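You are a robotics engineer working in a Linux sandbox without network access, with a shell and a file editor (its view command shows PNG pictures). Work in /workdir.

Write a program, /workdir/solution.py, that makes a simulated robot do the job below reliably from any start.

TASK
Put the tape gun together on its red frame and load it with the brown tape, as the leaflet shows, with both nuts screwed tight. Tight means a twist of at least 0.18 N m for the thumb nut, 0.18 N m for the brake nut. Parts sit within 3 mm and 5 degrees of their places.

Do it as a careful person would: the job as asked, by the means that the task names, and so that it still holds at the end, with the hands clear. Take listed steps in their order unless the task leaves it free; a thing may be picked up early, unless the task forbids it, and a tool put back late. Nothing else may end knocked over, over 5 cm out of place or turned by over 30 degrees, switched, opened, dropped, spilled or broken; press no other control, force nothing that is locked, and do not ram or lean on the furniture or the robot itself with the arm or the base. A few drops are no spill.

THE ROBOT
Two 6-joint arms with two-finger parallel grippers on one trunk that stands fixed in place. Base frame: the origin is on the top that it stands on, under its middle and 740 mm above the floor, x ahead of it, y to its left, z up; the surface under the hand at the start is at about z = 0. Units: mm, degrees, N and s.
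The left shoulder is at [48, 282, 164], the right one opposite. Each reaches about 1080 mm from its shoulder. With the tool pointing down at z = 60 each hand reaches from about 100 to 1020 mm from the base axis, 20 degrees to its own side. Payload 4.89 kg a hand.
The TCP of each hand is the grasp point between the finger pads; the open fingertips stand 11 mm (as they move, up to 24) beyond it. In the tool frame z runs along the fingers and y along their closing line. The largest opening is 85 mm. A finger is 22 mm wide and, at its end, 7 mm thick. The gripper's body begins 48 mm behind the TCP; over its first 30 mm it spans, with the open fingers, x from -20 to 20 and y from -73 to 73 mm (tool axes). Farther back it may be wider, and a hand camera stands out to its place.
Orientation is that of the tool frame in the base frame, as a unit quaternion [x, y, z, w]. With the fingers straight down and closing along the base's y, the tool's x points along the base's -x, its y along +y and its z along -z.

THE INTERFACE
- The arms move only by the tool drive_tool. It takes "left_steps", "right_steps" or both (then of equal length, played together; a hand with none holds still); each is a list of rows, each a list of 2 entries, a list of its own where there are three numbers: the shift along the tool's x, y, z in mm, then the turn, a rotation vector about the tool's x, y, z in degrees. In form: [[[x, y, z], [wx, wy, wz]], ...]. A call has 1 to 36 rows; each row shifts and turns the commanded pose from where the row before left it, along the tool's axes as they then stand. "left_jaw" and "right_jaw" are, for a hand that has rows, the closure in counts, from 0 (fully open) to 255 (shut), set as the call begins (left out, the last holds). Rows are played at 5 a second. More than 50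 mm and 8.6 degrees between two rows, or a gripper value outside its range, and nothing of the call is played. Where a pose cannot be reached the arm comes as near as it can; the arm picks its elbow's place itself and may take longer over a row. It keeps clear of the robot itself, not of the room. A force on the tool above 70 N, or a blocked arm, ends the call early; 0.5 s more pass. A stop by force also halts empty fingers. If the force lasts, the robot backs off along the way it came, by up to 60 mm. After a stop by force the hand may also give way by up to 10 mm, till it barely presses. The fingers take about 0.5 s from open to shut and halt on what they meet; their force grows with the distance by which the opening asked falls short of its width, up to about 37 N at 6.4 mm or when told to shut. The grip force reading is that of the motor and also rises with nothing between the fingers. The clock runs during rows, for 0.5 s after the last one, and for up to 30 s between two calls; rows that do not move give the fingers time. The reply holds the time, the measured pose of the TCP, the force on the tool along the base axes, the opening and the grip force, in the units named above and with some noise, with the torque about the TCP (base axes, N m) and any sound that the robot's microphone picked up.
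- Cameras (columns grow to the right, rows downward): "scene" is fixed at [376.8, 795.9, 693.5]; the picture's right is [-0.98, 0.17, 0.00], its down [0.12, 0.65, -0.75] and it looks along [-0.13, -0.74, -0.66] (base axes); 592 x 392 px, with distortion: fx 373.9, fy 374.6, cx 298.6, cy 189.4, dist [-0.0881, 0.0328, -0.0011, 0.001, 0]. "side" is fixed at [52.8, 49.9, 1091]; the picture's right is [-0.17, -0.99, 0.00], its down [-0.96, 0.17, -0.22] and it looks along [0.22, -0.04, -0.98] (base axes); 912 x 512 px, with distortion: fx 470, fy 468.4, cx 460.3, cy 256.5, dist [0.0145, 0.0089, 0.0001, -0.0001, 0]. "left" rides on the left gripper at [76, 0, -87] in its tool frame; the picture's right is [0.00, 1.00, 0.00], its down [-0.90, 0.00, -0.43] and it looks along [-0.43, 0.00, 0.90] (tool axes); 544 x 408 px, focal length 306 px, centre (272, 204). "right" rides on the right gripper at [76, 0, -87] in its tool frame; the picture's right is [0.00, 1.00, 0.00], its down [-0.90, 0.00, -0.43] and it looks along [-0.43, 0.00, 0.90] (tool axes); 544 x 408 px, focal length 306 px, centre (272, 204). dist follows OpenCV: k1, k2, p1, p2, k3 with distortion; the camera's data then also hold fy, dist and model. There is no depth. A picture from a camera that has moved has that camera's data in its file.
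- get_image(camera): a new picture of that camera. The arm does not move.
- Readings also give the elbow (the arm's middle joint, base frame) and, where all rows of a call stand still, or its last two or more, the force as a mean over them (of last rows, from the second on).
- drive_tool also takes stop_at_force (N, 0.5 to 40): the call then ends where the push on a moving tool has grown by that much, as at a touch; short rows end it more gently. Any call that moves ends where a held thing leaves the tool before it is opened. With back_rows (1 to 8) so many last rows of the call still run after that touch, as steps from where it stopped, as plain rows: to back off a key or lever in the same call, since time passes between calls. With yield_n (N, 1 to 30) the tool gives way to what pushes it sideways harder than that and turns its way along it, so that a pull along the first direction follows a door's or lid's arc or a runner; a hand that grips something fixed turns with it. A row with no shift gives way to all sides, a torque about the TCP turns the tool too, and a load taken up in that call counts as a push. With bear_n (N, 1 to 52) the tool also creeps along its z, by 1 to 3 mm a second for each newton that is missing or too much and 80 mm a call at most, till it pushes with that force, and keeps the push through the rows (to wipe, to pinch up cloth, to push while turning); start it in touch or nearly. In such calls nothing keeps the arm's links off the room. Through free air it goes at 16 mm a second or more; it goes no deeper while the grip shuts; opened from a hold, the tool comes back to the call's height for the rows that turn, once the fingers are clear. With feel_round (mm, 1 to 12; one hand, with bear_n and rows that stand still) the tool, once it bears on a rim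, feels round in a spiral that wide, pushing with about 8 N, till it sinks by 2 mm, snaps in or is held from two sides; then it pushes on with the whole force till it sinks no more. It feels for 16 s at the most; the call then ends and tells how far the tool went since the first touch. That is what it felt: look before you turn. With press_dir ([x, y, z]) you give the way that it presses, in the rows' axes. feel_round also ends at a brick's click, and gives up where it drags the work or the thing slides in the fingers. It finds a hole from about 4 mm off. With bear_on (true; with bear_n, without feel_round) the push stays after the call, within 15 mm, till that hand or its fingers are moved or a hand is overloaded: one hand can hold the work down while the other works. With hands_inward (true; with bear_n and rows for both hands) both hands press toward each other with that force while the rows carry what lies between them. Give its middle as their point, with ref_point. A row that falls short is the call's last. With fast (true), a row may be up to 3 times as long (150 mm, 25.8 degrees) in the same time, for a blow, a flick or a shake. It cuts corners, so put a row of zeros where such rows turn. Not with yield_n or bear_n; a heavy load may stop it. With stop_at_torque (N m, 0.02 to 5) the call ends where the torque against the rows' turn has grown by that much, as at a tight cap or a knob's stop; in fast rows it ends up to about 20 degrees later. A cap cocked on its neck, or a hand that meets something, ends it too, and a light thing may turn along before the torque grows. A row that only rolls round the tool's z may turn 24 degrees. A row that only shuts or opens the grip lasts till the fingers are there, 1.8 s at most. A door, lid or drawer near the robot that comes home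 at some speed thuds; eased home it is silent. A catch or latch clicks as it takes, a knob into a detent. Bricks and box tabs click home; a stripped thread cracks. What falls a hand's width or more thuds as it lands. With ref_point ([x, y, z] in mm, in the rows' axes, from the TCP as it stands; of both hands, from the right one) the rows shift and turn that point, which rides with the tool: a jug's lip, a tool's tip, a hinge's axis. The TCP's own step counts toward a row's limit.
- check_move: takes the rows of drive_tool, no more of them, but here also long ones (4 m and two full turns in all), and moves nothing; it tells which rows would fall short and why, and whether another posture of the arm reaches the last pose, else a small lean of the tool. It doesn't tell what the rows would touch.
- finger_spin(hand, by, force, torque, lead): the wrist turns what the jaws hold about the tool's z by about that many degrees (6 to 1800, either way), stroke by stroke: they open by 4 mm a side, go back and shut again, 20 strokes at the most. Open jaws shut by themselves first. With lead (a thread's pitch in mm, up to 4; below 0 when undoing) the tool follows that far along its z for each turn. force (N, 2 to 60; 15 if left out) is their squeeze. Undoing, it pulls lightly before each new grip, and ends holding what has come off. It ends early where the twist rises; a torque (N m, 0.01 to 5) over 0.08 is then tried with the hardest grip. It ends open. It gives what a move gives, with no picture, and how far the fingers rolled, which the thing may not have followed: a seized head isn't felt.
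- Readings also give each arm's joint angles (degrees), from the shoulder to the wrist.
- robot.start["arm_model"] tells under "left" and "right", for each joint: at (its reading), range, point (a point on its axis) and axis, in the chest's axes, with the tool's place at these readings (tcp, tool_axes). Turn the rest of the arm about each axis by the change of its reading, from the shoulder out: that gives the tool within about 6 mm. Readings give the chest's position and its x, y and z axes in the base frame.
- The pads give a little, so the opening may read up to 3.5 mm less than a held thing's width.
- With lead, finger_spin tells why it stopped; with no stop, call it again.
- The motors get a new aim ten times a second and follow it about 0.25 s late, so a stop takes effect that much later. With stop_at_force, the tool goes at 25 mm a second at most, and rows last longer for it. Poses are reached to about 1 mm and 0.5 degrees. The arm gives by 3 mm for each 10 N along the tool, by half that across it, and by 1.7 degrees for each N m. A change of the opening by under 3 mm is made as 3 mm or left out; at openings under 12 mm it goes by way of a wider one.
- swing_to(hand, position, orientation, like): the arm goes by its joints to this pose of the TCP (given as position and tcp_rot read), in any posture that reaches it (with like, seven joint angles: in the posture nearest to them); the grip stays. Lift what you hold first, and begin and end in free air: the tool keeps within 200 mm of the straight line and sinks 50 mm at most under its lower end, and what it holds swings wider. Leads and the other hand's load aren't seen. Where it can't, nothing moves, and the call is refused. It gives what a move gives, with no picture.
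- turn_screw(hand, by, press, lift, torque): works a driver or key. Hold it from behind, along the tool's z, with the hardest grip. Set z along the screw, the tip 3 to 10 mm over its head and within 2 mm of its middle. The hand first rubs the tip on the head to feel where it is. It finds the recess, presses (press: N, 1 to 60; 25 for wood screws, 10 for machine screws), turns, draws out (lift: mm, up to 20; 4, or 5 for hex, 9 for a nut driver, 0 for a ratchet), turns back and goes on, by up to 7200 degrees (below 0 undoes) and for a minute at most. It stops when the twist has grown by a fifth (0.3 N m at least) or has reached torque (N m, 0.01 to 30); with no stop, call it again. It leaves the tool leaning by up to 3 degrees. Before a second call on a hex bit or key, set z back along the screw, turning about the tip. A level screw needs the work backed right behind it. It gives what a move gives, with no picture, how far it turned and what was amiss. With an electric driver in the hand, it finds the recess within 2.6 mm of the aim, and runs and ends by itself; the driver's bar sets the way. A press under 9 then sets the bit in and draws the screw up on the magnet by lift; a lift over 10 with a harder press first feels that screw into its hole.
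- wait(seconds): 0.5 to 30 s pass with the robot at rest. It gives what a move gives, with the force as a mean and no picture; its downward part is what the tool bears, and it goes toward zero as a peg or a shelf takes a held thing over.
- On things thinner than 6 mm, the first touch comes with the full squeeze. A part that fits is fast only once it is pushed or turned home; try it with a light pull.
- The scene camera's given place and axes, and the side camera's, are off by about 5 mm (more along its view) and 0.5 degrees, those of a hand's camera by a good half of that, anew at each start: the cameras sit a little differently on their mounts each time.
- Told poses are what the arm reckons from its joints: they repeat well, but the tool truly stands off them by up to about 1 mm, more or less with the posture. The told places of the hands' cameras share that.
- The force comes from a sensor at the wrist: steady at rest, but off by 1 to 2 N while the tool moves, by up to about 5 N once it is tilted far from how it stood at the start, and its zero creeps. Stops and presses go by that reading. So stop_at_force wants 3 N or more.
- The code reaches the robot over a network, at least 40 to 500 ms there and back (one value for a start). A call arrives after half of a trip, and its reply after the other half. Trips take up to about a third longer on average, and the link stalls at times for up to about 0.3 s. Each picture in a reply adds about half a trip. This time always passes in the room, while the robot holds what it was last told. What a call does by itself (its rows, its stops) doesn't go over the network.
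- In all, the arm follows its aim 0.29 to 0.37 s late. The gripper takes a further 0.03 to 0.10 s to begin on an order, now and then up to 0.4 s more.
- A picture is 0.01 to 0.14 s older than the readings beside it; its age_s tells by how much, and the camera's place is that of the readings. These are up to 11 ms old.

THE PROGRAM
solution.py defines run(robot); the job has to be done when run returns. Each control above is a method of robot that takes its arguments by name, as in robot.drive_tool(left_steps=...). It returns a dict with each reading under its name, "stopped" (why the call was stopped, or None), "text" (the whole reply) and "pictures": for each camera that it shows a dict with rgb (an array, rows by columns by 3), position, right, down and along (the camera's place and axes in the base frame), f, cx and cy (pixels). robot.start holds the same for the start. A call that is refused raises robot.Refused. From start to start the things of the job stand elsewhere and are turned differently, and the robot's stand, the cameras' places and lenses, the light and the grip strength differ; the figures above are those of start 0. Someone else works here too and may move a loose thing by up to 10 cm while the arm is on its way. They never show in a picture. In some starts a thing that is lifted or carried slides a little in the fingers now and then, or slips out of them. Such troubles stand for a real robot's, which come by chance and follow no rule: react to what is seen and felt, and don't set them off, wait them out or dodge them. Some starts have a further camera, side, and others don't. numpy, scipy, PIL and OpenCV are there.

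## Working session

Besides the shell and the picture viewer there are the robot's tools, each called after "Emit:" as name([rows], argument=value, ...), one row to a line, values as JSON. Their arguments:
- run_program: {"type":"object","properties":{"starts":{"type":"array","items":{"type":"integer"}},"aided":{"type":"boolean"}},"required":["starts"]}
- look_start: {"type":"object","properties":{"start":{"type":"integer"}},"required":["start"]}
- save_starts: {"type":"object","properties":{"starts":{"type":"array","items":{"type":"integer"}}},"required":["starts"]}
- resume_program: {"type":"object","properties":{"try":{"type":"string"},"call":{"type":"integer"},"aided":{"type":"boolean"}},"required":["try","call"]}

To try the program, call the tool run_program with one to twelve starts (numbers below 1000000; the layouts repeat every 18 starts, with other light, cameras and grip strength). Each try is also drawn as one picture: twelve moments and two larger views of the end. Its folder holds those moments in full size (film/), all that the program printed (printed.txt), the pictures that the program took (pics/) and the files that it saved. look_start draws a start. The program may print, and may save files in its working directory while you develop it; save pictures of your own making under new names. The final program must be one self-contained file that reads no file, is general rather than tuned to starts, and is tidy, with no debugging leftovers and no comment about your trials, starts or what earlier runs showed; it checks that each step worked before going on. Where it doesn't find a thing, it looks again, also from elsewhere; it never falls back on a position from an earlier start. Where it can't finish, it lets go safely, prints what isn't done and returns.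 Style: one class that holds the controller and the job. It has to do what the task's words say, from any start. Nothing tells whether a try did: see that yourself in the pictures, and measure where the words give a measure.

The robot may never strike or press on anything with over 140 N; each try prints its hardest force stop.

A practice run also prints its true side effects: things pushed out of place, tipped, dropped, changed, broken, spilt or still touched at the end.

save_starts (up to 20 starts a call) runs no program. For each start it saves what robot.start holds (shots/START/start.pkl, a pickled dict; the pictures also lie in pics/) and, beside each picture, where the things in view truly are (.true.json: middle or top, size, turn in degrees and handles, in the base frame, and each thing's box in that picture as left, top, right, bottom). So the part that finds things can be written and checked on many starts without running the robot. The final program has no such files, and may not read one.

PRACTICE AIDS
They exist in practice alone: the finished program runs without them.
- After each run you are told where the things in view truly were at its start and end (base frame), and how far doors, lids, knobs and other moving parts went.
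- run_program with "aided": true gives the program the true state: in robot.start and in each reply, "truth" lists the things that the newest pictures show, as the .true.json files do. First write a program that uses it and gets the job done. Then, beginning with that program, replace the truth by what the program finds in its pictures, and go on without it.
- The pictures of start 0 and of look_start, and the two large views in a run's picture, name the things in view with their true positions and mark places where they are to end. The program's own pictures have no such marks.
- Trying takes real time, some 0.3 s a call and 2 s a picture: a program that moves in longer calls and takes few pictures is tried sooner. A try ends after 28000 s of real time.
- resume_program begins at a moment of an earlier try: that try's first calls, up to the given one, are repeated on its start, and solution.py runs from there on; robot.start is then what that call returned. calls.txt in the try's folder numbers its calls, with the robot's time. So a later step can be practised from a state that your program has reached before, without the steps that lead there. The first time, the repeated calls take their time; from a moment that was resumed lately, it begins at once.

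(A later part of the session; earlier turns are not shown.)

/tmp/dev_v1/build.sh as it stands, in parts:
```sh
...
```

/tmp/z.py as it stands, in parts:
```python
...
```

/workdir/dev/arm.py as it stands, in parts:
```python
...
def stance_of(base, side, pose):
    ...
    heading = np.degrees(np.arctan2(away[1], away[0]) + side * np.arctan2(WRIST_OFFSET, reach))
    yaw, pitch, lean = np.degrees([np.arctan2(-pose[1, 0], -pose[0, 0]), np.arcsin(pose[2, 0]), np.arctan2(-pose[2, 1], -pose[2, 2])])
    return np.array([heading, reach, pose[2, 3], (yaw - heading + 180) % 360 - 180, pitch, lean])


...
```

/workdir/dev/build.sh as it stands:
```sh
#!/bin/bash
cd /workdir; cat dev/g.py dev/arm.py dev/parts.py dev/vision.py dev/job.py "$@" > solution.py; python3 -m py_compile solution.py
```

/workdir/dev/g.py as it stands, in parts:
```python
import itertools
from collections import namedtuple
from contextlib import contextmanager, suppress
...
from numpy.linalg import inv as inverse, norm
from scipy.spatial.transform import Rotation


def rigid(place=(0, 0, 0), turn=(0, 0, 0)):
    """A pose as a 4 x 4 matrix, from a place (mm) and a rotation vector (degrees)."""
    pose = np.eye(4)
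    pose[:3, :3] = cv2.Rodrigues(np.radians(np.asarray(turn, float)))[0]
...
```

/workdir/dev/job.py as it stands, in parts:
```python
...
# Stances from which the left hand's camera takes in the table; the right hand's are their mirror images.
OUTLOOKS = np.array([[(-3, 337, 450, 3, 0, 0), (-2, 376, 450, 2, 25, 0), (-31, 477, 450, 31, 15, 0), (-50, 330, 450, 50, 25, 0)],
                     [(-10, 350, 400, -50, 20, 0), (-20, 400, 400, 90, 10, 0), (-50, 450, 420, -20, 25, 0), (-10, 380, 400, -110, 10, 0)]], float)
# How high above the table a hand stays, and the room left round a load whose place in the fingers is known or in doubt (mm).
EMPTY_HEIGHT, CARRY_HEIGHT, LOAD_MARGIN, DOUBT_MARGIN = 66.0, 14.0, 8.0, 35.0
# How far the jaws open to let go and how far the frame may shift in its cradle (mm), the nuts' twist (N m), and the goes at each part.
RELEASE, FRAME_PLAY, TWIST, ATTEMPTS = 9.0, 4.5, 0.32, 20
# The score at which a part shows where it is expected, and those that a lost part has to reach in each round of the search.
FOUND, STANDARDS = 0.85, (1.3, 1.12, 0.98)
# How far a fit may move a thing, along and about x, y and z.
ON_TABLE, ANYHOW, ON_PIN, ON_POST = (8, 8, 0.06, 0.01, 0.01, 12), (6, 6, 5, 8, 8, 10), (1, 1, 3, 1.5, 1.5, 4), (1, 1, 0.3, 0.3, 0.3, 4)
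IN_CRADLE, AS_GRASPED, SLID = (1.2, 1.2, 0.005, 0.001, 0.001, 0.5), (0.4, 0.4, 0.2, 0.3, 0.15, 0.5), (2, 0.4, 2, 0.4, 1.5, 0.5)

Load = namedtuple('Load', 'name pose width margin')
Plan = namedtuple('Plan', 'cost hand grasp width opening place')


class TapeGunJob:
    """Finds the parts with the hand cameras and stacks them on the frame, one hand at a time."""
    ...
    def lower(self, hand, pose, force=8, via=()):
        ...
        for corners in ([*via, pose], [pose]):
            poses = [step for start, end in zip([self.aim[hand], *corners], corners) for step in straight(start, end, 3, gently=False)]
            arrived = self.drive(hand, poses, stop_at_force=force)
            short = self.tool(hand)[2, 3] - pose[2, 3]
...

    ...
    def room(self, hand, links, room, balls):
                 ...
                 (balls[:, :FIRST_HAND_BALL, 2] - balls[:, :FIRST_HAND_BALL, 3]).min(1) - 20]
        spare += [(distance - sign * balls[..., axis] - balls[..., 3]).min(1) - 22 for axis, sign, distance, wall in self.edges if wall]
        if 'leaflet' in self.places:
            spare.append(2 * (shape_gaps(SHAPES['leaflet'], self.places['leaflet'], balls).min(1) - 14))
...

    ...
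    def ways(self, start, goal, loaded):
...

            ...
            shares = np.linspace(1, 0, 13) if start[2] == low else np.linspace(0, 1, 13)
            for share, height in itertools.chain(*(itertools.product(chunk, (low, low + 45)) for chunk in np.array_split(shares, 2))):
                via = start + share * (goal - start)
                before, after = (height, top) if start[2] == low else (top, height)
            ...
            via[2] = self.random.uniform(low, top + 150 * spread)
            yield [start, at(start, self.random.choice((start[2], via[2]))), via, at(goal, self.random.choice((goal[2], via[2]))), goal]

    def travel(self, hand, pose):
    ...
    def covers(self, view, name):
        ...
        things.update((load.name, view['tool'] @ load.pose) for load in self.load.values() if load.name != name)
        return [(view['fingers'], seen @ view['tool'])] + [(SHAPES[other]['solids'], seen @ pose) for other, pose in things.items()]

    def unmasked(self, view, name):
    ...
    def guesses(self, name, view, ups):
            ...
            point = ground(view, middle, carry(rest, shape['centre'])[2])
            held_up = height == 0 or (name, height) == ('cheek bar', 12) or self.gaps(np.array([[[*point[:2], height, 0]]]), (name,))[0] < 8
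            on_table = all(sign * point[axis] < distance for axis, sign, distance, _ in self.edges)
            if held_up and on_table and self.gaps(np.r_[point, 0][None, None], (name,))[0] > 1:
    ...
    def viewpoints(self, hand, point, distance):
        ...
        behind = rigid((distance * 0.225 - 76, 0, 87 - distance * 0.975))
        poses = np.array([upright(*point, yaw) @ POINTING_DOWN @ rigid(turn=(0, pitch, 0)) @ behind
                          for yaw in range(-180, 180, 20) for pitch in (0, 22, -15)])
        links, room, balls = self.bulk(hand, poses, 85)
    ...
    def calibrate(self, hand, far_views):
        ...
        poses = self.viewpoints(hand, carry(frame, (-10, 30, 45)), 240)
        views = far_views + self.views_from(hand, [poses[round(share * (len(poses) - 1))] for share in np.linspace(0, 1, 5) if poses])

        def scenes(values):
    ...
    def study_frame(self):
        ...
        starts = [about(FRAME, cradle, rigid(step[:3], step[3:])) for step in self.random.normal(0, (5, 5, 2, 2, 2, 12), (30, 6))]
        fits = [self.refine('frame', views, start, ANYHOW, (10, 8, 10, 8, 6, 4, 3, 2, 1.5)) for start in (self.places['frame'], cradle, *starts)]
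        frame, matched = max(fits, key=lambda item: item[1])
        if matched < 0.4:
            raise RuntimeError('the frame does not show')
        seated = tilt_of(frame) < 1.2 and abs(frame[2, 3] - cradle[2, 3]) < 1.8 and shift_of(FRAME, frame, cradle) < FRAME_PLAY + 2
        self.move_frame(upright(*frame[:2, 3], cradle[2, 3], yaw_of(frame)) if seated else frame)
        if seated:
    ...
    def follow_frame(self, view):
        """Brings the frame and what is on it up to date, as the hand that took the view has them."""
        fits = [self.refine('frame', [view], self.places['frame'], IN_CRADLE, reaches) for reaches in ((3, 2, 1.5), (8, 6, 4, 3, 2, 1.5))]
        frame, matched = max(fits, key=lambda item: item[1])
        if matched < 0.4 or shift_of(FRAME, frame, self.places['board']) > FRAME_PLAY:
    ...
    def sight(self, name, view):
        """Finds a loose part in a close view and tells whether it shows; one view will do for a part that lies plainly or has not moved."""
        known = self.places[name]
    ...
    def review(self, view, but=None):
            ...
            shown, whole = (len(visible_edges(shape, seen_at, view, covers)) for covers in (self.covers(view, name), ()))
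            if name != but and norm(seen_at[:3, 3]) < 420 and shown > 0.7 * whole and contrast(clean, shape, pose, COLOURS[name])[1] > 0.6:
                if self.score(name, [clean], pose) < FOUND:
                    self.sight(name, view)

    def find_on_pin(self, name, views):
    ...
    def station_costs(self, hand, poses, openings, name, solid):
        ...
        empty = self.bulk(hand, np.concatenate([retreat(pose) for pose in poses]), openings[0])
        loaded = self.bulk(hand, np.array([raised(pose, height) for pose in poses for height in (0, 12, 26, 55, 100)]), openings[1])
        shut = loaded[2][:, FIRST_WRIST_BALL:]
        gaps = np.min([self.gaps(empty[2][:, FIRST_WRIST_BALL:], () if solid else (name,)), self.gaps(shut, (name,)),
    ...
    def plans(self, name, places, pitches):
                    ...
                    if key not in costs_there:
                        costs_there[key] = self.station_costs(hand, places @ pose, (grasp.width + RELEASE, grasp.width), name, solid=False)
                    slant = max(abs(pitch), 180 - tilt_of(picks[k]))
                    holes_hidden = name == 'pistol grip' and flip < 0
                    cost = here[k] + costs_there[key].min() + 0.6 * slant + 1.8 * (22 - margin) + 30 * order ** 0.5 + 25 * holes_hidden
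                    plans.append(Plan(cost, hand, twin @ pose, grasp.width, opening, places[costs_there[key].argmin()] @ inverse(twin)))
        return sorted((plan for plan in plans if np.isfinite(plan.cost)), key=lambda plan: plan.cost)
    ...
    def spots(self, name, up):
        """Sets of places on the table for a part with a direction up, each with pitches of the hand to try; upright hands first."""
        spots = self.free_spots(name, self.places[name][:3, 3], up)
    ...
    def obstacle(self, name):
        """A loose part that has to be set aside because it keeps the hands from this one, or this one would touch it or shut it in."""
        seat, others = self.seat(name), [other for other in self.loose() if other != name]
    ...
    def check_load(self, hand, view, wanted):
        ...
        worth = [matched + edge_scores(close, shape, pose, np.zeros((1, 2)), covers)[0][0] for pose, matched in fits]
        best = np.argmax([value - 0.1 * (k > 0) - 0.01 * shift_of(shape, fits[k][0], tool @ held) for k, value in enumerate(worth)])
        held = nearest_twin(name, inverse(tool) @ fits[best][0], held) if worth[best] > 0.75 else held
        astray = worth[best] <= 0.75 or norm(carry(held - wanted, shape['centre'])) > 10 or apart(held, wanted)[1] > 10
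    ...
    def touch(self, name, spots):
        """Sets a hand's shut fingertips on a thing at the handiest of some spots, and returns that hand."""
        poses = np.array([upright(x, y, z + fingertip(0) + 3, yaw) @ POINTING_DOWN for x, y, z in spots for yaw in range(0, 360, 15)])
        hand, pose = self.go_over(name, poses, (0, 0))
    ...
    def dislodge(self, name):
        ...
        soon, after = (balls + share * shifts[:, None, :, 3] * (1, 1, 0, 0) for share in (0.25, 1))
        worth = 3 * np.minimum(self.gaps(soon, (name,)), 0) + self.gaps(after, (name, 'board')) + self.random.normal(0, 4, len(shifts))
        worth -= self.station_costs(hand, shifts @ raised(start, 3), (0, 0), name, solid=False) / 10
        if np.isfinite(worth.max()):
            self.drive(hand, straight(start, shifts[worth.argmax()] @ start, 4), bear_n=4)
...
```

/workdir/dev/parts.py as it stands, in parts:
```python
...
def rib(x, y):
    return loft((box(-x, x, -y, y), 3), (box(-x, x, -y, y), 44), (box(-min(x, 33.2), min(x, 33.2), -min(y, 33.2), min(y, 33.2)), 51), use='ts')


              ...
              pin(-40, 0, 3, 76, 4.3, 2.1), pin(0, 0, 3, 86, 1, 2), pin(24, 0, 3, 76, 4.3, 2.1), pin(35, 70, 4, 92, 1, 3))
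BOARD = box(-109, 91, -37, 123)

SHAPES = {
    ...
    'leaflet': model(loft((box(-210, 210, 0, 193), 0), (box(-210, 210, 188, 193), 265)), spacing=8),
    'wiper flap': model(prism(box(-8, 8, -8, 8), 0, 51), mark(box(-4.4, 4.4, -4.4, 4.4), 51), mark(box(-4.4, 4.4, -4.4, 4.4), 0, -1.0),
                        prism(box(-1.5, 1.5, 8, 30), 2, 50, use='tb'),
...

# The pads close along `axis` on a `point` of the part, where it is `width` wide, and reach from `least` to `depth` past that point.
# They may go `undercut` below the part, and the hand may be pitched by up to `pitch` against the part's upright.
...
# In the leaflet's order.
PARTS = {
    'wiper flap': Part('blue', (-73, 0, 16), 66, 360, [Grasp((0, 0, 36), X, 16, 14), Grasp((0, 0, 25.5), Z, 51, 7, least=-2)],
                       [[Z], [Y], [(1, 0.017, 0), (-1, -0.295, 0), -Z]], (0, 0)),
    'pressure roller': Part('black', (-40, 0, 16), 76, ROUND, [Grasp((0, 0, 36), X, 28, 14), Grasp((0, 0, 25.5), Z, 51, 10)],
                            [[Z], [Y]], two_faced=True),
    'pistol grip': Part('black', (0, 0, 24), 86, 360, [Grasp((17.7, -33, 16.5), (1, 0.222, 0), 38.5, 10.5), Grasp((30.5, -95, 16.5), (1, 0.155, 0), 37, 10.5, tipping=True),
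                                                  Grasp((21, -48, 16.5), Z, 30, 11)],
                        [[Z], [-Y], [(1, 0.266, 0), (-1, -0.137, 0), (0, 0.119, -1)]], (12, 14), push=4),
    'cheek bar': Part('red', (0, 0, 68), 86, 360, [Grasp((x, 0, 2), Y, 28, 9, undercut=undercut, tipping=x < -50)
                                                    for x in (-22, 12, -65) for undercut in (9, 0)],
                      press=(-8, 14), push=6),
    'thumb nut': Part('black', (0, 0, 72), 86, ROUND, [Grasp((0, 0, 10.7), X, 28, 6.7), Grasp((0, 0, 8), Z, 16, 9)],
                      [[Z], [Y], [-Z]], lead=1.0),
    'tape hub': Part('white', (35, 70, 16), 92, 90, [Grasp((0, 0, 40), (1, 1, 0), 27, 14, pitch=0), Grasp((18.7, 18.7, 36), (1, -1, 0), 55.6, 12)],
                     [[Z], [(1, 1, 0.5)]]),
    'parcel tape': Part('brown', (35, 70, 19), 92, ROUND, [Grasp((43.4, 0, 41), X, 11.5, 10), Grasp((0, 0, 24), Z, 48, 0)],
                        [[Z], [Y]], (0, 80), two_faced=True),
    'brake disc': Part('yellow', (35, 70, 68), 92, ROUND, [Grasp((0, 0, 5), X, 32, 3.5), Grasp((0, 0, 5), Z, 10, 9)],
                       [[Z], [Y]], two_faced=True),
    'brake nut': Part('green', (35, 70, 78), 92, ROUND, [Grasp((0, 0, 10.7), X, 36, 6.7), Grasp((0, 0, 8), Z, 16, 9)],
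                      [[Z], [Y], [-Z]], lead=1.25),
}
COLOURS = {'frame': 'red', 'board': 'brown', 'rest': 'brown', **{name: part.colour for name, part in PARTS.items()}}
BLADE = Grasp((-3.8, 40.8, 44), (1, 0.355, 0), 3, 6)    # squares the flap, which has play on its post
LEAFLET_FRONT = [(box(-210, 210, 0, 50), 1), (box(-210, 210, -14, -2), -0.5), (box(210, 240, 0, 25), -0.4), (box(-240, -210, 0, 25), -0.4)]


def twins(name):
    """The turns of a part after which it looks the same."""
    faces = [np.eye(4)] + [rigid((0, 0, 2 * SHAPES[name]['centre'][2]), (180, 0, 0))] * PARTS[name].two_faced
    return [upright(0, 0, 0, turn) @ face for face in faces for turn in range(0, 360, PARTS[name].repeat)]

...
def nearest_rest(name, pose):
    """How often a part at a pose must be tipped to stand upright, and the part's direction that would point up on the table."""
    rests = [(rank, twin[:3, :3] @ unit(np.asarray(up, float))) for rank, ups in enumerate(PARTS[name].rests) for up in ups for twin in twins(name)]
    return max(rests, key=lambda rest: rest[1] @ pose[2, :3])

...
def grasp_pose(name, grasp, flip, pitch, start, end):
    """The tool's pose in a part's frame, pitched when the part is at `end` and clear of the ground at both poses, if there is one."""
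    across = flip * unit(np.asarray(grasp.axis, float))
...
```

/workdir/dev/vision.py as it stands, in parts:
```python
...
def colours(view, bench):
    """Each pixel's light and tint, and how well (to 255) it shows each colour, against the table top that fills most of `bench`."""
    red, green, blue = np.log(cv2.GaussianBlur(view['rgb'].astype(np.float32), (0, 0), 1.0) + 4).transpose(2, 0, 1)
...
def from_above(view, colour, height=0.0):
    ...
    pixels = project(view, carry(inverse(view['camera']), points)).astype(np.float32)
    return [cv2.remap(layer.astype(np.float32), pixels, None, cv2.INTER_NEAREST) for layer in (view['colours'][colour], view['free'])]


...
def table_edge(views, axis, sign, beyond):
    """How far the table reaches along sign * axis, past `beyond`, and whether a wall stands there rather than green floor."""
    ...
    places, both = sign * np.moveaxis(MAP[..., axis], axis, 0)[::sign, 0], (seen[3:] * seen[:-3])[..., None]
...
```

```bash
cd /workdir; cp -r dev /tmp/dev_before_tidy; cat > /tmp/e.py <<'EOF'
import sys; sys.path.insert(0,'/tmp')
from ed import Ed
G=Ed('g.py')
G('import itertools\n','''"""Puts a tape gun together on its frame and loads it with tape.

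The hand cameras find each thing by its colour and fit a model of its edges to the pictures. A planner picks the hand, the grasp
and a clear way. Each step is checked by sight or touch; after a setback the part is looked for again and the step is repeated.
Lengths are in mm and angles in degrees.
"""
import itertools
''')
G('''import Rotation


def rigid''','''import Rotation


# ---------------------------------------------------------------- poses, shapes and their edges in a picture

def rigid''')
A=Ed('arm.py')
A('''    yaw, pitch, lean = np.degrees([np.arctan2(-pose[1, 0], -pose[0, 0]), np.arcsin(pose[2, 0]), np.arctan2(-pose[2, 1], -pose[2, 2])])
''','''    yaw, lean = np.degrees([np.arctan2(-pose[1, 0], -pose[0, 0]), np.arctan2(-pose[2, 1], -pose[2, 2])])
    pitch = np.degrees(np.arcsin(pose[2, 0]))
''')
P=Ed('parts.py')
P('''    return loft((box(-x, x, -y, y), 3), (box(-x, x, -y, y), 44), (box(-min(x, 33.2), min(x, 33.2), -min(y, 33.2), min(y, 33.2)), 51), use='ts')
''','''    outline = box(-x, x, -y, y)
    return loft((outline, 3), (outline, 44), (np.clip(outline, -33.2, 33.2), 51), use='ts')
''')
P('''mark(box(-4.4, 4.4, -4.4, 4.4), 51), mark(box(-4.4, 4.4, -4.4, 4.4), 0, -1.0),''','''mark(SOCKET, 51), mark(SOCKET, 0, -1.0),''')
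P('''BOARD = box(-109, 91, -37, 123)
''','''BOARD, SOCKET = box(-109, 91, -37, 123), box(-4.4, 4.4, -4.4, 4.4)
''')
P('''# The pads close along `axis` on a `point` of the part, where it is `width` wide, and reach from `least` to `depth` past that point.''',
  '''# The pads close along `axis` on a `point` of the part, where it is `width` wide, and reach from `least` to `depth` past it.''')
a=P.s.index("PARTS = {"); b=P.s.index("COLOURS =")
P(P.s[a:b],'''PARTS = {
    'wiper flap': Part('blue', (-73, 0, 16), 66, 360,
                       [Grasp((0, 0, 36), X, 16, 14), Grasp((0, 0, 25.5), Z, 51, 7, least=-2)],
                       rests=[[Z], [Y], [(1, 0.017, 0), (-1, -0.295, 0), -Z]], press=(0, 0)),
    'pressure roller': Part('black', (-40, 0, 16), 76, ROUND,
                            [Grasp((0, 0, 36), X, 28, 14), Grasp((0, 0, 25.5), Z, 51, 10)],
                            rests=[[Z], [Y]], two_faced=True),
    'pistol grip': Part('black', (0, 0, 24), 86, 360,
                        [Grasp((17.7, -33, 16.5), (1, 0.222, 0), 38.5, 10.5),
                         Grasp((30.5, -95, 16.5), (1, 0.155, 0), 37, 10.5, tipping=True), Grasp((21, -48, 16.5), Z, 30, 11)],
                        rests=[[Z], [-Y], [(1, 0.266, 0), (-1, -0.137, 0), (0, 0.119, -1)]], press=(12, 14), push=4),
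    'cheek bar': Part('red', (0, 0, 68), 86, 360,
                      [Grasp((x, 0, 2), Y, 28, 9, undercut=depth, tipping=x < -50) for x in (-22, 12, -65) for depth in (9, 0)],
                      press=(-8, 14), push=6),
    'thumb nut': Part('black', (0, 0, 72), 86, ROUND,
                      [Grasp((0, 0, 10.7), X, 28, 6.7), Grasp((0, 0, 8), Z, 16, 9)],
                      rests=[[Z], [Y], [-Z]], lead=1.0),
    'tape hub': Part('white', (35, 70, 16), 92, 90,
                     [Grasp((0, 0, 40), (1, 1, 0), 27, 14, pitch=0), Grasp((18.7, 18.7, 36), (1, -1, 0), 55.6, 12)],
                     rests=[[Z], [(1, 1, 0.5)]]),
    'parcel tape': Part('brown', (35, 70, 19), 92, ROUND,
                        [Grasp((43.4, 0, 41), X, 11.5, 10), Grasp((0, 0, 24), Z, 48, 0)],
                        rests=[[Z], [Y]], press=(0, 80), two_faced=True),
    'brake disc': Part('yellow', (35, 70, 68), 92, ROUND,
                       [Grasp((0, 0, 5), X, 32, 3.5), Grasp((0, 0, 5), Z, 10, 9)],
                       rests=[[Z], [Y]], two_faced=True),
    'brake nut': Part('green', (35, 70, 78), 92, ROUND,
                      [Grasp((0, 0, 10.7), X, 36, 6.7), Grasp((0, 0, 8), Z, 16, 9)],
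                      rests=[[Z], [Y], [-Z]], lead=1.25),
}
''')
P("-0.5), (box(210, 240","-0.5),\n                 (box(210, 240")
P("unit(np.asarray(up, float))) for rank, ups","unit(np.asarray(up, float)))\n             for rank, ups")
P('''"""The tool's pose in a part's frame, pitched when the part is at `end` and clear of the ground at both poses, if there is one."""''',
  '''"""The tool's pose in a part's frame, pitched when the part is at `end` and clear of the ground at both poses, or None."""''')
V=Ed('vision.py')
V('''"""Each pixel's light and tint, and how well (to 255) it shows each colour, against the table top that fills most of `bench`."""''',
  '''"""Each pixel's light and tint, and how well (to 255) it shows each colour, against the table that fills most of `bench`."""''')
V("cv2.INTER_NEAREST) for layer in","cv2.INTER_NEAREST)\n            for layer in")
V('''    looks, seen = (np.moveaxis(np.array(layers), 1 + axis, 0)[::sign] for layers in zip(*(from_above(view, 'look') for view in views)))
''','''    maps = zip(*(from_above(view, 'look') for view in views))
    looks, seen = (np.moveaxis(np.array(layers), 1 + axis, 0)[::sign] for layers in maps)
''')
J=Ed('job.py')
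a=J.s.index("OUTLOOKS = "); b=J.s.index("Load = namedtuple")
J(J.s[a:b],'''OUTLOOKS = np.array([
    [(-3, 337, 450, 3, 0, 0), (-2, 376, 450, 2, 25, 0), (-31, 477, 450, 31, 15, 0), (-50, 330, 450, 50, 25, 0)],
    [(-10, 350, 400, -50, 20, 0), (-20, 400, 400, 90, 10, 0), (-50, 450, 420, -20, 25, 0), (-10, 380, 400, -110, 10, 0)]], float)
# How high above the table a hand stays, and the room left round a load whose place in the fingers is known or in doubt.
EMPTY_HEIGHT, CARRY_HEIGHT, LOAD_MARGIN, DOUBT_MARGIN = 66.0, 14.0, 8.0, 35.0
RELEASE = 9.0       # how far the jaws open to let go
FRAME_PLAY = 4.5    # how far the frame can shift in its cradle
TWIST = 0.32        # N m on the nuts, well above what counts as tight
ATTEMPTS = 20       # steps toward fitting one part
# The score at which a part shows where it is expected, and those that a lost part has to reach in each round of the search.
FOUND, STANDARDS = 0.85, (1.3, 1.12, 0.98)
# How far a fit may move a thing, along and about x, y and z.
ON_TABLE, ANYHOW, IN_CRADLE = (8, 8, 0.06, 0.01, 0.01, 12), (6, 6, 5, 8, 8, 10), (1.2, 1.2, 0.005, 0.001, 0.001, 0.5)
ON_PIN, ON_POST = (1, 1, 3, 1.5, 1.5, 4), (1, 1, 0.3, 0.3, 0.3, 4)
AS_GRASPED, SLID = (0.4, 0.4, 0.2, 0.3, 0.15, 0.5), (2, 0.4, 2, 0.4, 1.5, 0.5)

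''')
J('''            poses = [step for start, end in zip([self.aim[hand], *corners], corners) for step in straight(start, end, 3, gently=False)]
''','''            legs = zip([self.aim[hand], *corners], corners)
            poses = [step for start, end in legs for step in straight(start, end, 3, gently=False)]
''')
J(".min(1) - 22 for axis, sign, distance, wall",".min(1) - 22\n                  for axis, sign, distance, wall")
J('''            for share, height in itertools.chain(*(itertools.product(chunk, (low, low + 45)) for chunk in np.array_split(shares, 2))):
''','''            tiers = (itertools.product(chunk, (low, low + 45)) for chunk in np.array_split(shares, 2))
            for share, height in itertools.chain(*tiers):
''')
J('''            yield [start, at(start, self.random.choice((start[2], via[2]))), via, at(goal, self.random.choice((goal[2], via[2]))), goal]
''','''            leave, arrive = (at(end, self.random.choice((end[2], via[2]))) for end in (start, goal))
            yield [start, leave, via, arrive, goal]
''')
J('''        return [(view['fingers'], seen @ view['tool'])] + [(SHAPES[other]['solids'], seen @ pose) for other, pose in things.items()]
''','''        covers = [(SHAPES[other]['solids'], seen @ pose) for other, pose in things.items()]
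        return [(view['fingers'], seen @ view['tool']), *covers]
''')
J('''            held_up = height == 0 or (name, height) == ('cheek bar', 12) or self.gaps(np.array([[[*point[:2], height, 0]]]), (name,))[0] < 8
''','''            foot = np.array([[[*point[:2], height, 0]]])
            held_up = height == 0 or (name, height) == ('cheek bar', 12) or self.gaps(foot, (name,))[0] < 8
''')
J('''        views = far_views + self.views_from(hand, [poses[round(share * (len(poses) - 1))] for share in np.linspace(0, 1, 5) if poses])
''','''        poses = [poses[round(share * (len(poses) - 1))] for share in np.linspace(0, 1, 5) if poses]
        views = far_views + self.views_from(hand, poses)
''')
J("3, 2, 1.5)) for start in (self.places['frame']","3, 2, 1.5))\n                for start in (self.places['frame']")
J('''        seated = tilt_of(frame) < 1.2 and abs(frame[2, 3] - cradle[2, 3]) < 1.8 and shift_of(FRAME, frame, cradle) < FRAME_PLAY + 2
''','''        flat = tilt_of(frame) < 1.2 and abs(frame[2, 3] - cradle[2, 3]) < 1.8
        seated = flat and shift_of(FRAME, frame, cradle) < FRAME_PLAY + 2
''')
J("IN_CRADLE, reaches) for reaches","IN_CRADLE, reaches)\n                for reaches")
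J('''"""Finds a loose part in a close view and tells whether it shows; one view will do for a part that lies plainly or has not moved."""''',
  '''"""Finds a loose part in one close view, which will do if it lies plainly or has not moved; tells whether it shows."""''')
J('''            if name != but and norm(seen_at[:3, 3]) < 420 and shown > 0.7 * whole and contrast(clean, shape, pose, COLOURS[name])[1] > 0.6:
                if self.score(name, [clean], pose) < FOUND:
                    self.sight(name, view)
''','''            in_view = norm(seen_at[:3, 3]) < 420 and shown > 0.7 * whole and contrast(clean, shape, pose, COLOURS[name])[1] > 0.6
            if name != but and in_view and self.score(name, [clean], pose) < FOUND:
                self.sight(name, view)
''')
J('''        loaded = self.bulk(hand, np.array([raised(pose, height) for pose in poses for height in (0, 12, 26, 55, 100)]), openings[1])
''','''        lifts = np.array([raised(pose, height) for pose in poses for height in (0, 12, 26, 55, 100)])
        loaded = self.bulk(hand, lifts, openings[1])
''')
J('''                        costs_there[key] = self.station_costs(hand, places @ pose, (grasp.width + RELEASE, grasp.width), name, solid=False)
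                    slant''','''                        openings = grasp.width + RELEASE, grasp.width
                        costs_there[key] = self.station_costs(hand, places @ pose, openings, name, solid=False)
                    there = costs_there[key]
                    slant''')
J("cost = here[k] + costs_there[key].min() +","cost = here[k] + there.min() +")
J("places[costs_there[key].argmin()]","places[there.argmin()]")
J('''"""Sets of places on the table for a part with a direction up, each with pitches of the hand to try; upright hands first."""''',
  '''"""Sets of places on the table for a part with a direction up, each with pitches of the hand; upright hands first."""''')
J('''"""A loose part that has to be set aside because it keeps the hands from this one, or this one would touch it or shut it in."""''',
  '''"""A loose part that has to be set aside: it keeps the hands from this one, or this one would touch it or shut it in."""''')
J("tool @ held) for k, value in enumerate(worth)])","tool @ held)\n                          for k, value in enumerate(worth)])")
J("@ POINTING_DOWN for x, y, z in spots","@ POINTING_DOWN\n                          for x, y, z in spots")
J('''(name, 'board')) + self.random.normal(0, 4, len(shifts))
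''','''(name, 'board'))
        worth += self.random.normal(0, 4, len(shifts))
''')
EOF
python3 /tmp/e.py; dev/build.sh; awk 'length>130' solution.py | wc -l; python3 - <<'EOF'
import numpy as np
def load(d):
    g={}; exec(''.join(open(d+f).read() for f in ('g.py','arm.py','parts.py','vision.py','job.py')),g); return g
a,b=load('/tmp/dev_before_tidy/'),load('/workdir/dev/')
print(str(a['PARTS'])==str(b['PARTS']),all(np.allclose(a['SHAPES'][n]['points'],b['SHAPES'][n]['points']) for n in a['SHAPES']),[k for k in a if k.isupper() and str(a[k])!=str(b[k])])
EOF
python3 /tmp/m.py | tail -1; timeout 500 python3 /tmp/p2.py 2>&1 | tail -3 | cut -c1-200
```

```text
0
True True []
wiper flap [280.3  84.9] 1.179; pressure roller [332.1 313.9] 1.395; pistol grip [133.  127.5] 1.043; cheek bar [347.4 116.2] 1.56; thumb nut [258.3 220.3] 1.281; tape hub [ 207.4 -227.9] 1.677; parcel tape [ 294.7 -404.6] 1.524; brake disc [ 308.6 -207.4] 1.558; brake nut [ 377.8 -213.6] 1.465; 300
15 |wiper flap r c58 p12/-0>12/-0 w16 o22 |cheek bar l c30 p0/-0>0/-0 w28 o22
16 |cheek bar l c29 p0/-0>0/-0 w28 o22
17 |brake disc r c0 p0/-0>0/-0 w32 o22 ->[ 200. -120.] |pistol grip r c39 p0/-0>0/-0 w38.5 o22 |cheek bar r c30 p0/-0>0/-0 w28 o22
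```

```bash
cd /workdir; rm -f runs/0{0,10,11,12,13,14,15,16}*/v*.pkl; sed -i 's/^_SEED=.*/_SEED=9; _WHICH=list(PARTS)/' dev/drop.py; dev/build.sh dev/log.py dev/drop.py
```

```text
(no output)
```

Emit:
run_program(starts=[18,19,20,21,22], aided=true)

```text
start 18: the program ran to its end; ended at 2491 s after 951 calls; force stops 0; side effects: none; picture: runs/030_start18/film.png
truly, at the start (base frame, mm): wiper flap middle [187.0, 236.0, 26.0], turned -56.0 degrees; pressure roller middle [285.0, 187.0, 26.0], turned 101.0 degrees; pistol grip middle [438.0, 417.0, 22.0], turned -104.0 degrees; cheek bar middle [416.0, 241.0, 14.0], turned -71.0 degrees; tape hub middle [207.0, 96.0, 26.0], turned -15.0 degrees; parcel tape middle [340.0, -230.0, 24.0], turned 1.0 degrees; brake disc middle [228.0, -349.0, 5.0], turned -93.0 degrees; thumb nut middle [225.0, -199.0, 8.0], turned -59.0 degrees; brake nut middle [323.0, -376.0, 8.0], turned 48.0 degrees; leaflet middle [578.0, 8.0, 133.0], turned -89.0 degrees; rib rest middle [416.0, 241.0, 6.0], turned 19.0 degrees; tape gun frame middle [381.0, 2.0, 52.0], turned -90.0 degrees
truly, at the end (base frame, mm): wiper flap middle [358.0, 66.0, 42.0], turned -89.0 degrees; pressure roller middle [337.0, 32.0, 42.0], turned 94.0 degrees; pistol grip middle [284.0, -29.0, 46.0], turned -89.0 degrees; cheek bar middle [338.0, 15.0, 70.0], turned -89.0 degrees; tape hub middle [409.0, -43.0, 42.0], turned 0.0 degrees; parcel tape middle [408.0, -43.0, 43.0], turned 2.0 degrees; brake disc middle [408.0, -42.0, 73.0], turned -70.0 degrees; thumb nut middle [338.0, -8.0, 80.0], turned -109.0 degrees; brake nut middle [409.0, -42.0, 86.0], turned 95.0 degrees; rib rest middle [417.0, 241.0, 6.0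], turned 19.0 degrees
Fitting the wiper flap: dropped wiper flap.
Fitting the pressure roller: dropped pressure roller.
Fitting the pistol grip: dropped pistol grip.
Fitting the cheek bar: dropped cheek bar.
Fitting the cheek bar: the fingers did not close on the cheek bar as they should.
Fitting the cheek bar: the cheek bar is not where it was.
Fitting the thumb nut: dropped thumb nut.
Fitting the tape hub: dropped tape hub.
Fitting the parcel tape: dropped parcel tape.
Fitting the brake disc: dropped brake disc.
Fitting the brake nut: dropped brake nut.
done 9 time 2490.7 cpu 263 MB 264

start 19: the program ran to its end; ended at 2606 s after 1086 calls; force stops 0; side effects: none; picture: runs/030_start19/film.png
truly, at the start (base frame, mm): wiper flap middle [115.0, -16.0, 26.0], turned -61.0 degrees; pressure roller middle [280.0, 169.0, 26.0], turned 158.0 degrees; pistol grip middle [371.0, 304.0, 22.0], turned -145.0 degrees; cheek bar middle [360.0, 126.0, 14.0], turned -98.0 degrees; tape hub middle [199.0, -130.0, 26.0], turned 108.0 degrees; parcel tape middle [495.0, -507.0, 24.0], turned 41.0 degrees; brake disc middle [68.0, -177.0, 5.0], turned 121.0 degrees; thumb nut middle [299.0, 80.0, 8.0], turned 174.0 degrees; brake nut middle [368.0, -322.0, 8.0], turned 45.0 degrees; leaflet middle [630.0, -58.0, 133.0], turned -88.0 degrees; rib rest middle [360.0, 126.0, 6.0], turned -8.0 degrees; tape gun frame middle [431.0, -98.0, 52.0], turned -90.0 degrees
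truly, at the end (base frame, mm): wiper flap middle [409.0, -35.0, 42.0], turned -90.0 degrees; pressure roller middle [387.0, -69.0, 42.0], turned 113.0 degrees; pistol grip middle [333.0, -128.0, 46.0], turned -90.0 degrees; cheek bar middle [388.0, -85.0, 70.0], turned -90.0 degrees; tape hub middle [457.0, -144.0, 42.0], turned 90.0 degrees; parcel tape middle [457.0, -144.0, 43.0], turned 130.0 degrees; brake disc middle [457.0, -144.0, 73.0], turned 160.0 degrees; thumb nut middle [387.0, -108.0, 80.0], turned -42.0 degrees; brake nut middle [457.0, -143.0, 86.0], turned 174.0 degrees
Fitting the wiper flap: dropped wiper flap.
Fitting the pressure roller: dropped pressure roller.
Fitting the pistol grip: dropped pistol grip.
Fitting the cheek bar: dropped cheek bar.
Fitting the cheek bar: the cheek bar does not go onto its pin.
Fitting the cheek bar: a part slipped out of the fingers.
Fitting the thumb nut: dropped thumb nut.
Fitting the tape hub: dropped tape hub.
Fitting the parcel tape: dropped parcel tape.
Fitting the parcel tape: the frame does not show where it was.
Fitting the brake disc: dropped brake disc.
Fitting the brake nut: row 1 steps farther than a row can; nothing moved.
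Fitting the brake nut: the fingers met something on the way down to the brake nut.
Fitting the brake nut: a part slipped out of the fingers.
done 9 time 2606.2 cpu 316 MB 264

start 20: the program ran to its end; ended at 7592 s after 3047 calls; force stops 0; side effects: none; picture: runs/030_start20/film.png
truly, at the start (base frame, mm): wiper flap middle [380.0, 291.0, 26.0], turned 178.0 degrees; pressure roller middle [319.0, 448.0, 26.0], turned -126.0 degrees; pistol grip middle [241.0, 338.0, 22.0], turned -171.0 degrees; cheek bar middle [437.0, 250.0, 14.0], turned -86.0 degrees; tape hub middle [175.0, -301.0, 26.0], turned 58.0 degrees; parcel tape middle [355.0, -161.0, 24.0], turned 131.0 degrees; brake disc middle [281.0, 40.0, 5.0], turned -99.0 degrees; thumb nut middle [257.0, 219.0, 8.0], turned 67.0 degrees; brake nut middle [204.0, 44.0, 8.0], turned 173.0 degrees; leaflet middle [629.0, 82.0, 133.0], turned -87.0 degrees; tape gun frame middle [431.0, 52.0, 52.0], turned -90.0 degrees; rib rest middle [437.0, 250.0, 6.0], turned 4.0 degrees
truly, at the end (base frame, mm): wiper flap middle [410.0, 116.0, 42.0], turned -91.0 degrees; pressure roller middle [388.0, 82.0, 42.0], turned -173.0 degrees; pistol grip middle [204.0, 328.0, 24.0], turned 95.0 degrees; cheek bar middle [438.0, 249.0, 14.0], turned -84.0 degrees; tape hub middle [175.0, -301.0, 26.0], turned 58.0 degrees; parcel tape middle [355.0, -161.0, 24.0], turned 131.0 degrees; brake disc middle [280.0, 121.0, 5.0], turned -82.0 degrees; thumb nut middle [257.0, 219.0, 8.0], turned 67.0 degrees; brake nut middle [204.0, 44.0, 8.0], turned 173.0 degrees
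Fitting the wiper flap: dropped wiper flap.
Fitting the wiper flap: no hand can get at the wiper flap.
Fitting the wiper flap: no hand can get at the wiper flap.
Fitting the wiper flap: no hand can get at the wiper flap.
Fitting the wiper flap: the wiper flap is not where it was.
Fitting the pressure roller: dropped pressure roller.
Fitting the pistol grip: dropped pistol grip.
Fitting the pistol grip: the pistol grip is not where it was.
Fitting the pistol grip: the fingers did not close on the pistol grip as they should.
Fitting the pistol grip: the fingers did not close on the pistol grip as they should.
Fitting the pistol grip: no hand can get at the pistol grip.
Fitting the pistol grip: the pistol grip is not where it was.
Fitting the pistol grip: the fingers did not close on the pistol grip as they should.
Fitting the pistol grip: the fingers did not close on the pistol grip as they should.
Fitting the pistol grip: no hand can get at the pistol grip.
Fitting the pistol grip: the fingers did not close on the pistol grip as they should.
Fitting the pistol grip: the fingers did not close on the pistol grip as they should.
Fitting the pistol grip: no hand can get at the pistol grip.
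Fitting the pistol grip: the fingers did not close on the pistol grip as they should.
Fitting the pistol grip: the pistol grip is not where it was.
Fitting the pistol grip: the pistol grip is not where it was.
Fitting the pistol grip: the pistol grip is not where it was.
Fitting the pistol grip: the pistol grip is not where it was.
Fitting the pistol grip: the pistol grip is not where it was.
Fitting the pistol grip: the pistol grip is not where it was.
Stopped: the pistol grip could not be fitted. Not fitted: pistol grip, cheek bar, thumb nut, tape hub, parcel tape, brake disc, brake nut.
done 2 time 7592.2 cpu 2001 MB 273

start 21: the program ran to its end; ended at 3754 s after 1443 calls; force stops 0; side effects: none; picture: runs/030_start21/film.png
truly, at the start (base frame, mm): wiper flap middle [302.0, 194.0, 26.0], turned -23.0 degrees; pressure roller middle [299.0, -77.0, 26.0], turned -105.0 degrees; pistol grip middle [431.0, 321.0, 22.0], turned 115.0 degrees; cheek bar middle [397.0, 157.0, 14.0], turned -104.0 degrees; tape hub middle [158.0, 7.0, 26.0], turned 124.0 degrees; parcel tape middle [566.0, -418.0, 24.0], turned 156.0 degrees; brake disc middle [108.0, -266.0, 5.0], turned -142.0 degrees; thumb nut middle [476.0, 111.0, 8.0], turned 54.0 degrees; brake nut middle [455.0, -306.0, 8.0], turned 123.0 degrees; leaflet middle [632.0, 2.0, 133.0], turned -90.0 degrees; rib rest middle [397.0, 157.0, 6.0], turned -14.0 degrees; tape gun frame middle [431.0, -48.0, 52.0], turned -90.0 degrees
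truly, at the end (base frame, mm): wiper flap middle [409.0, 16.0, 42.0], turned -91.0 degrees; pressure roller middle [387.0, -18.0, 42.0], turned -127.0 degrees; pistol grip middle [333.0, -78.0, 46.0], turned -90.0 degrees; cheek bar middle [388.0, -35.0, 70.0], turned -90.0 degrees; tape hub middle [457.0, -92.0, 42.0], turned 90.0 degrees; parcel tape middle [456.0, -93.0, 43.0], turned -158.0 degrees; brake disc middle [457.0, -93.0, 73.0], turned -90.0 degrees; thumb nut middle [387.0, -58.0, 80.0], turned 104.0 degrees; brake nut middle [458.0, -93.0, 86.0], turned 118.0 degrees
Fitting the wiper flap: dropped wiper flap.
Fitting the wiper flap: no hand can get at the thumb nut.
Fitting the wiper flap: the wiper flap is not where it was.
Fitting the pressure roller: no hand can get at the thumb nut.
Fitting the pressure roller: dropped pressure roller.
Fitting the pistol grip: dropped pistol grip.
Fitting the cheek bar: dropped cheek bar.
Fitting the thumb nut: dropped thumb nut.
Fitting the tape hub: dropped tape hub.
Fitting the parcel tape: dropped parcel tape.
Fitting the brake disc: dropped brake disc.
Fitting the brake nut: dropped brake nut.
done 9 time 3753.4 cpu 744 MB 271

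start 22: the program ran to its end; ended at 2135 s after 917 calls; force stops 0; side effects: none; picture: runs/030_start22/film.png
truly, at the start (base frame, mm): wiper flap middle [220.0, 87.0, 26.0], turned 58.0 degrees; pressure roller middle [227.0, -157.0, 26.0], turned 28.0 degrees; pistol grip middle [437.0, 362.0, 22.0], turned -67.0 degrees; cheek bar middle [396.0, 114.0, 14.0], turned -62.0 degrees; tape hub middle [187.0, -52.0, 26.0], turned 107.0 degrees; parcel tape middle [383.0, -404.0, 24.0], turned -136.0 degrees; brake disc middle [270.0, -366.0, 5.0], turned 164.0 degrees; thumb nut middle [161.0, 202.0, 8.0], turned -19.0 degrees; brake nut middle [233.0, -438.0, 8.0], turned -1.0 degrees; leaflet middle [576.0, -45.0, 133.0], turned -90.0 degrees; rib rest middle [396.0, 114.0, 6.0], turned 28.0 degrees; tape gun frame middle [381.0, -98.0, 52.0], turned -90.0 degrees
truly, at the end (base frame, mm): wiper flap middle [359.0, -34.0, 42.0], turned -90.0 degrees; pressure roller middle [338.0, -69.0, 42.0], turned 128.0 degrees; pistol grip middle [284.0, -129.0, 46.0], turned -90.0 degrees; cheek bar middle [338.0, -85.0, 70.0], turned -89.0 degrees; tape hub middle [408.0, -142.0, 42.0], turned 91.0 degrees; parcel tape middle [408.0, -142.0, 43.0], turned -114.0 degrees; brake disc middle [408.0, -143.0, 73.0], turned -177.0 degrees; thumb nut middle [338.0, -109.0, 80.0], turned -82.0 degrees; brake nut middle [408.0, -143.0, 86.0], turned 7.0 degrees
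Fitting the wiper flap: dropped wiper flap.
Fitting the pressure roller: dropped pressure roller.
Fitting the pistol grip: dropped pistol grip.
Fitting the cheek bar: dropped cheek bar.
Fitting the thumb nut: dropped thumb nut.
Fitting the tape hub: dropped tape hub.
Fitting the parcel tape: dropped parcel tape.
Fitting the brake disc: dropped brake disc.
Fitting the brake nut: the hand cannot go down to the brake nut.
Fitting the brake nut: dropped brake nut.
Fitting the brake nut: the hand cannot go down to the brake nut.
Fitting the brake nut: the hand cannot go down to the brake nut.
Fitting the brake nut: the hand cannot go down to the brake nut.
Fitting the brake nut: the arm was held up on its way.
Fitting the brake nut: the hand cannot go down to the brake nut.
Fitting the brake nut: the hand cannot go down to the brake nut.
Fitting the brake nut: the hand cannot go down to the brake nut.
Fitting the brake nut: the hand cannot go down to the brake nut.
done 9 time 2135.1 cpu 240 MB 264
```

```bash
cd /workdir; python3 dev/drops.py 030_start20; grep -n "DROP pistol" runs/030_start20/log.txt; awk '/DROP pistol/{f=1} f' runs/030_start20/log.txt | grep "fathom\|pick_up.*RAISED\|dislodge\|put_down.*\.\.\.\|choose pistol grip False\|sight.*pistol.*False\|look" | awk '/look/{v=$4; next} {print v, $0}' | cut -c1-140 | head -22
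```

```text
030_start20
  wiper flap       v21 from -97.3 5.2 114.3 y-9.6 t0.2 -> ([-147.0, 36.0, 16.0], 'tilt', 89) picks 3 views 34 
  pressure roller  v62 from -297.7 7.9 67.3 y50.3 t0.5 -> ([-299.0, 8.0, 26.0], 'tilt', 0) picks 1 views 9 
  pistol grip      v75 from -245.3 -118.2 66.7 y-80.6 t0.6 -> ([-286.0, -189.0, 24.0], 'tilt', 90) picks 7 views 519 FAILED
303: 460  1100 DROP pistol grip from <-245.3 -118.2 66.7 y-80.6 t0.6>
v079  488  1162       fathom pistol grip [3] -> (<198.4 272.3 45.3 y-165.2 t6.8> 1.07)
v089  533  1270       fathom pistol grip [3] -> (<351.1 -156.5 -42.8 y-31.8 t72.4> 0.72)
v100  583  1392       fathom pistol grip [3] -> (<198.4 271.4 45.3 y-165.2 t6.8> 0.83)
v105  609  1462       fathom pistol grip [3] -> (<222.9 271.4 10.5 y170.0 t16.9> 1.13)
v105  609  1462     choose pistol grip False -> Plan(46 right w38.5 o60.5 at<354.9 24.5 52.4 y-167.4 t0.0>)
v106  613  1482     sight pistol grip view -> False
v111  639  1540       fathom pistol grip [3] -> (<214.6 273.0 0.0 y165.5 t0.0> 1.00)
v121  687  1648       fathom pistol grip [3] -> (<342.9 -125.9 -35.7 y-84.2 t80.4> 0.77)
v132  739  1777       fathom pistol grip [3] -> (<326.7 -164.6 12.0 y-29.4 t90.0> 0.70)
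v137  763  1845       fathom pistol grip [3] -> (<221.9 272.1 36.9 y172.0 t90.4> 1.21)
v137  763  1845     choose pistol grip False -> Plan(54 right w30 o52 at<481.2 -287.5 34.2 y52.8 t0.0>)
v138  774  1884   pick_up pistol grip Plan(54 right w30 o52 at<481.2 -287.5 34.2 y52.8 t0.0>) RAISED the fingers did not close on the pistol
v138  775  1886     choose pistol grip False -> Plan(86 right w30 o52 at<487.6 -280.8 34.2 y-52.2 t0.0>)
v139  787  1918   pick_up pistol grip Plan(86 right w30 o52 at<487.6 -280.8 34.2 y-52.2 t0.0>) RAISED the fingers did not close on the pisto
v139  788  1920     choose pistol grip False -> None
v139  788  1920     choose pistol grip False -> Plan(58 right w30 o52 at<478.8 -272.5 34.2 y-127.2 t0.0>)
v144  811  1978       fathom pistol grip [3] -> (<198.5 270.9 45.3 y-165.5 t6.8> 0.90)
v153  854  2080       fathom pistol grip [3] -> (<224.5 272.5 37.8 y173.4 t94.5> 1.21)
v164  908  2230       fathom pistol grip [3] -> (<343.6 -128.7 -38.0 y-84.0 t76.7> 0.74)
v169  933  2301       fathom pistol grip [3] -> (<233.3 274.0 0.0 y178.6 t0.0> 0.83)
v179  978  2405       fathom pistol grip [3] -> (<200.3 270.2 45.4 y-164.4 t6.8> 1.04)
v190 1033  2556       fathom pistol grip [3] -> (<349.5 -157.3 -48.2 y-13.4 t73.4> 0.67)
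```

```bash
cd /workdir; python3 /tmp/z.py 030_start20 220 330 20 110 75 76 77 78 79 135 136 137; python3 - <<'EOF'
import sys; sys.path.insert(0,'/tmp')
from w import *
for n in ('79','137'):
    j,v=restore('030_start20',n); print(j.truth.get('pistol grip'))
EOF
```

```text
{'name': 'pistol grip', 'centre': [199.0, 328.0, 24.0], 'size': [62.0, 133.0, 44.0], 'yaw': 91.0, 'tilt': 90, 'foot_top_z': [-16.0, 63.0]}
{'name': 'pistol grip', 'centre': [199.0, 328.0, 24.0], 'size': [62.0, 133.0, 44.0], 'yaw': 91.0, 'tilt': 90, 'foot_top_z': [-16.0, 63.0]}
```

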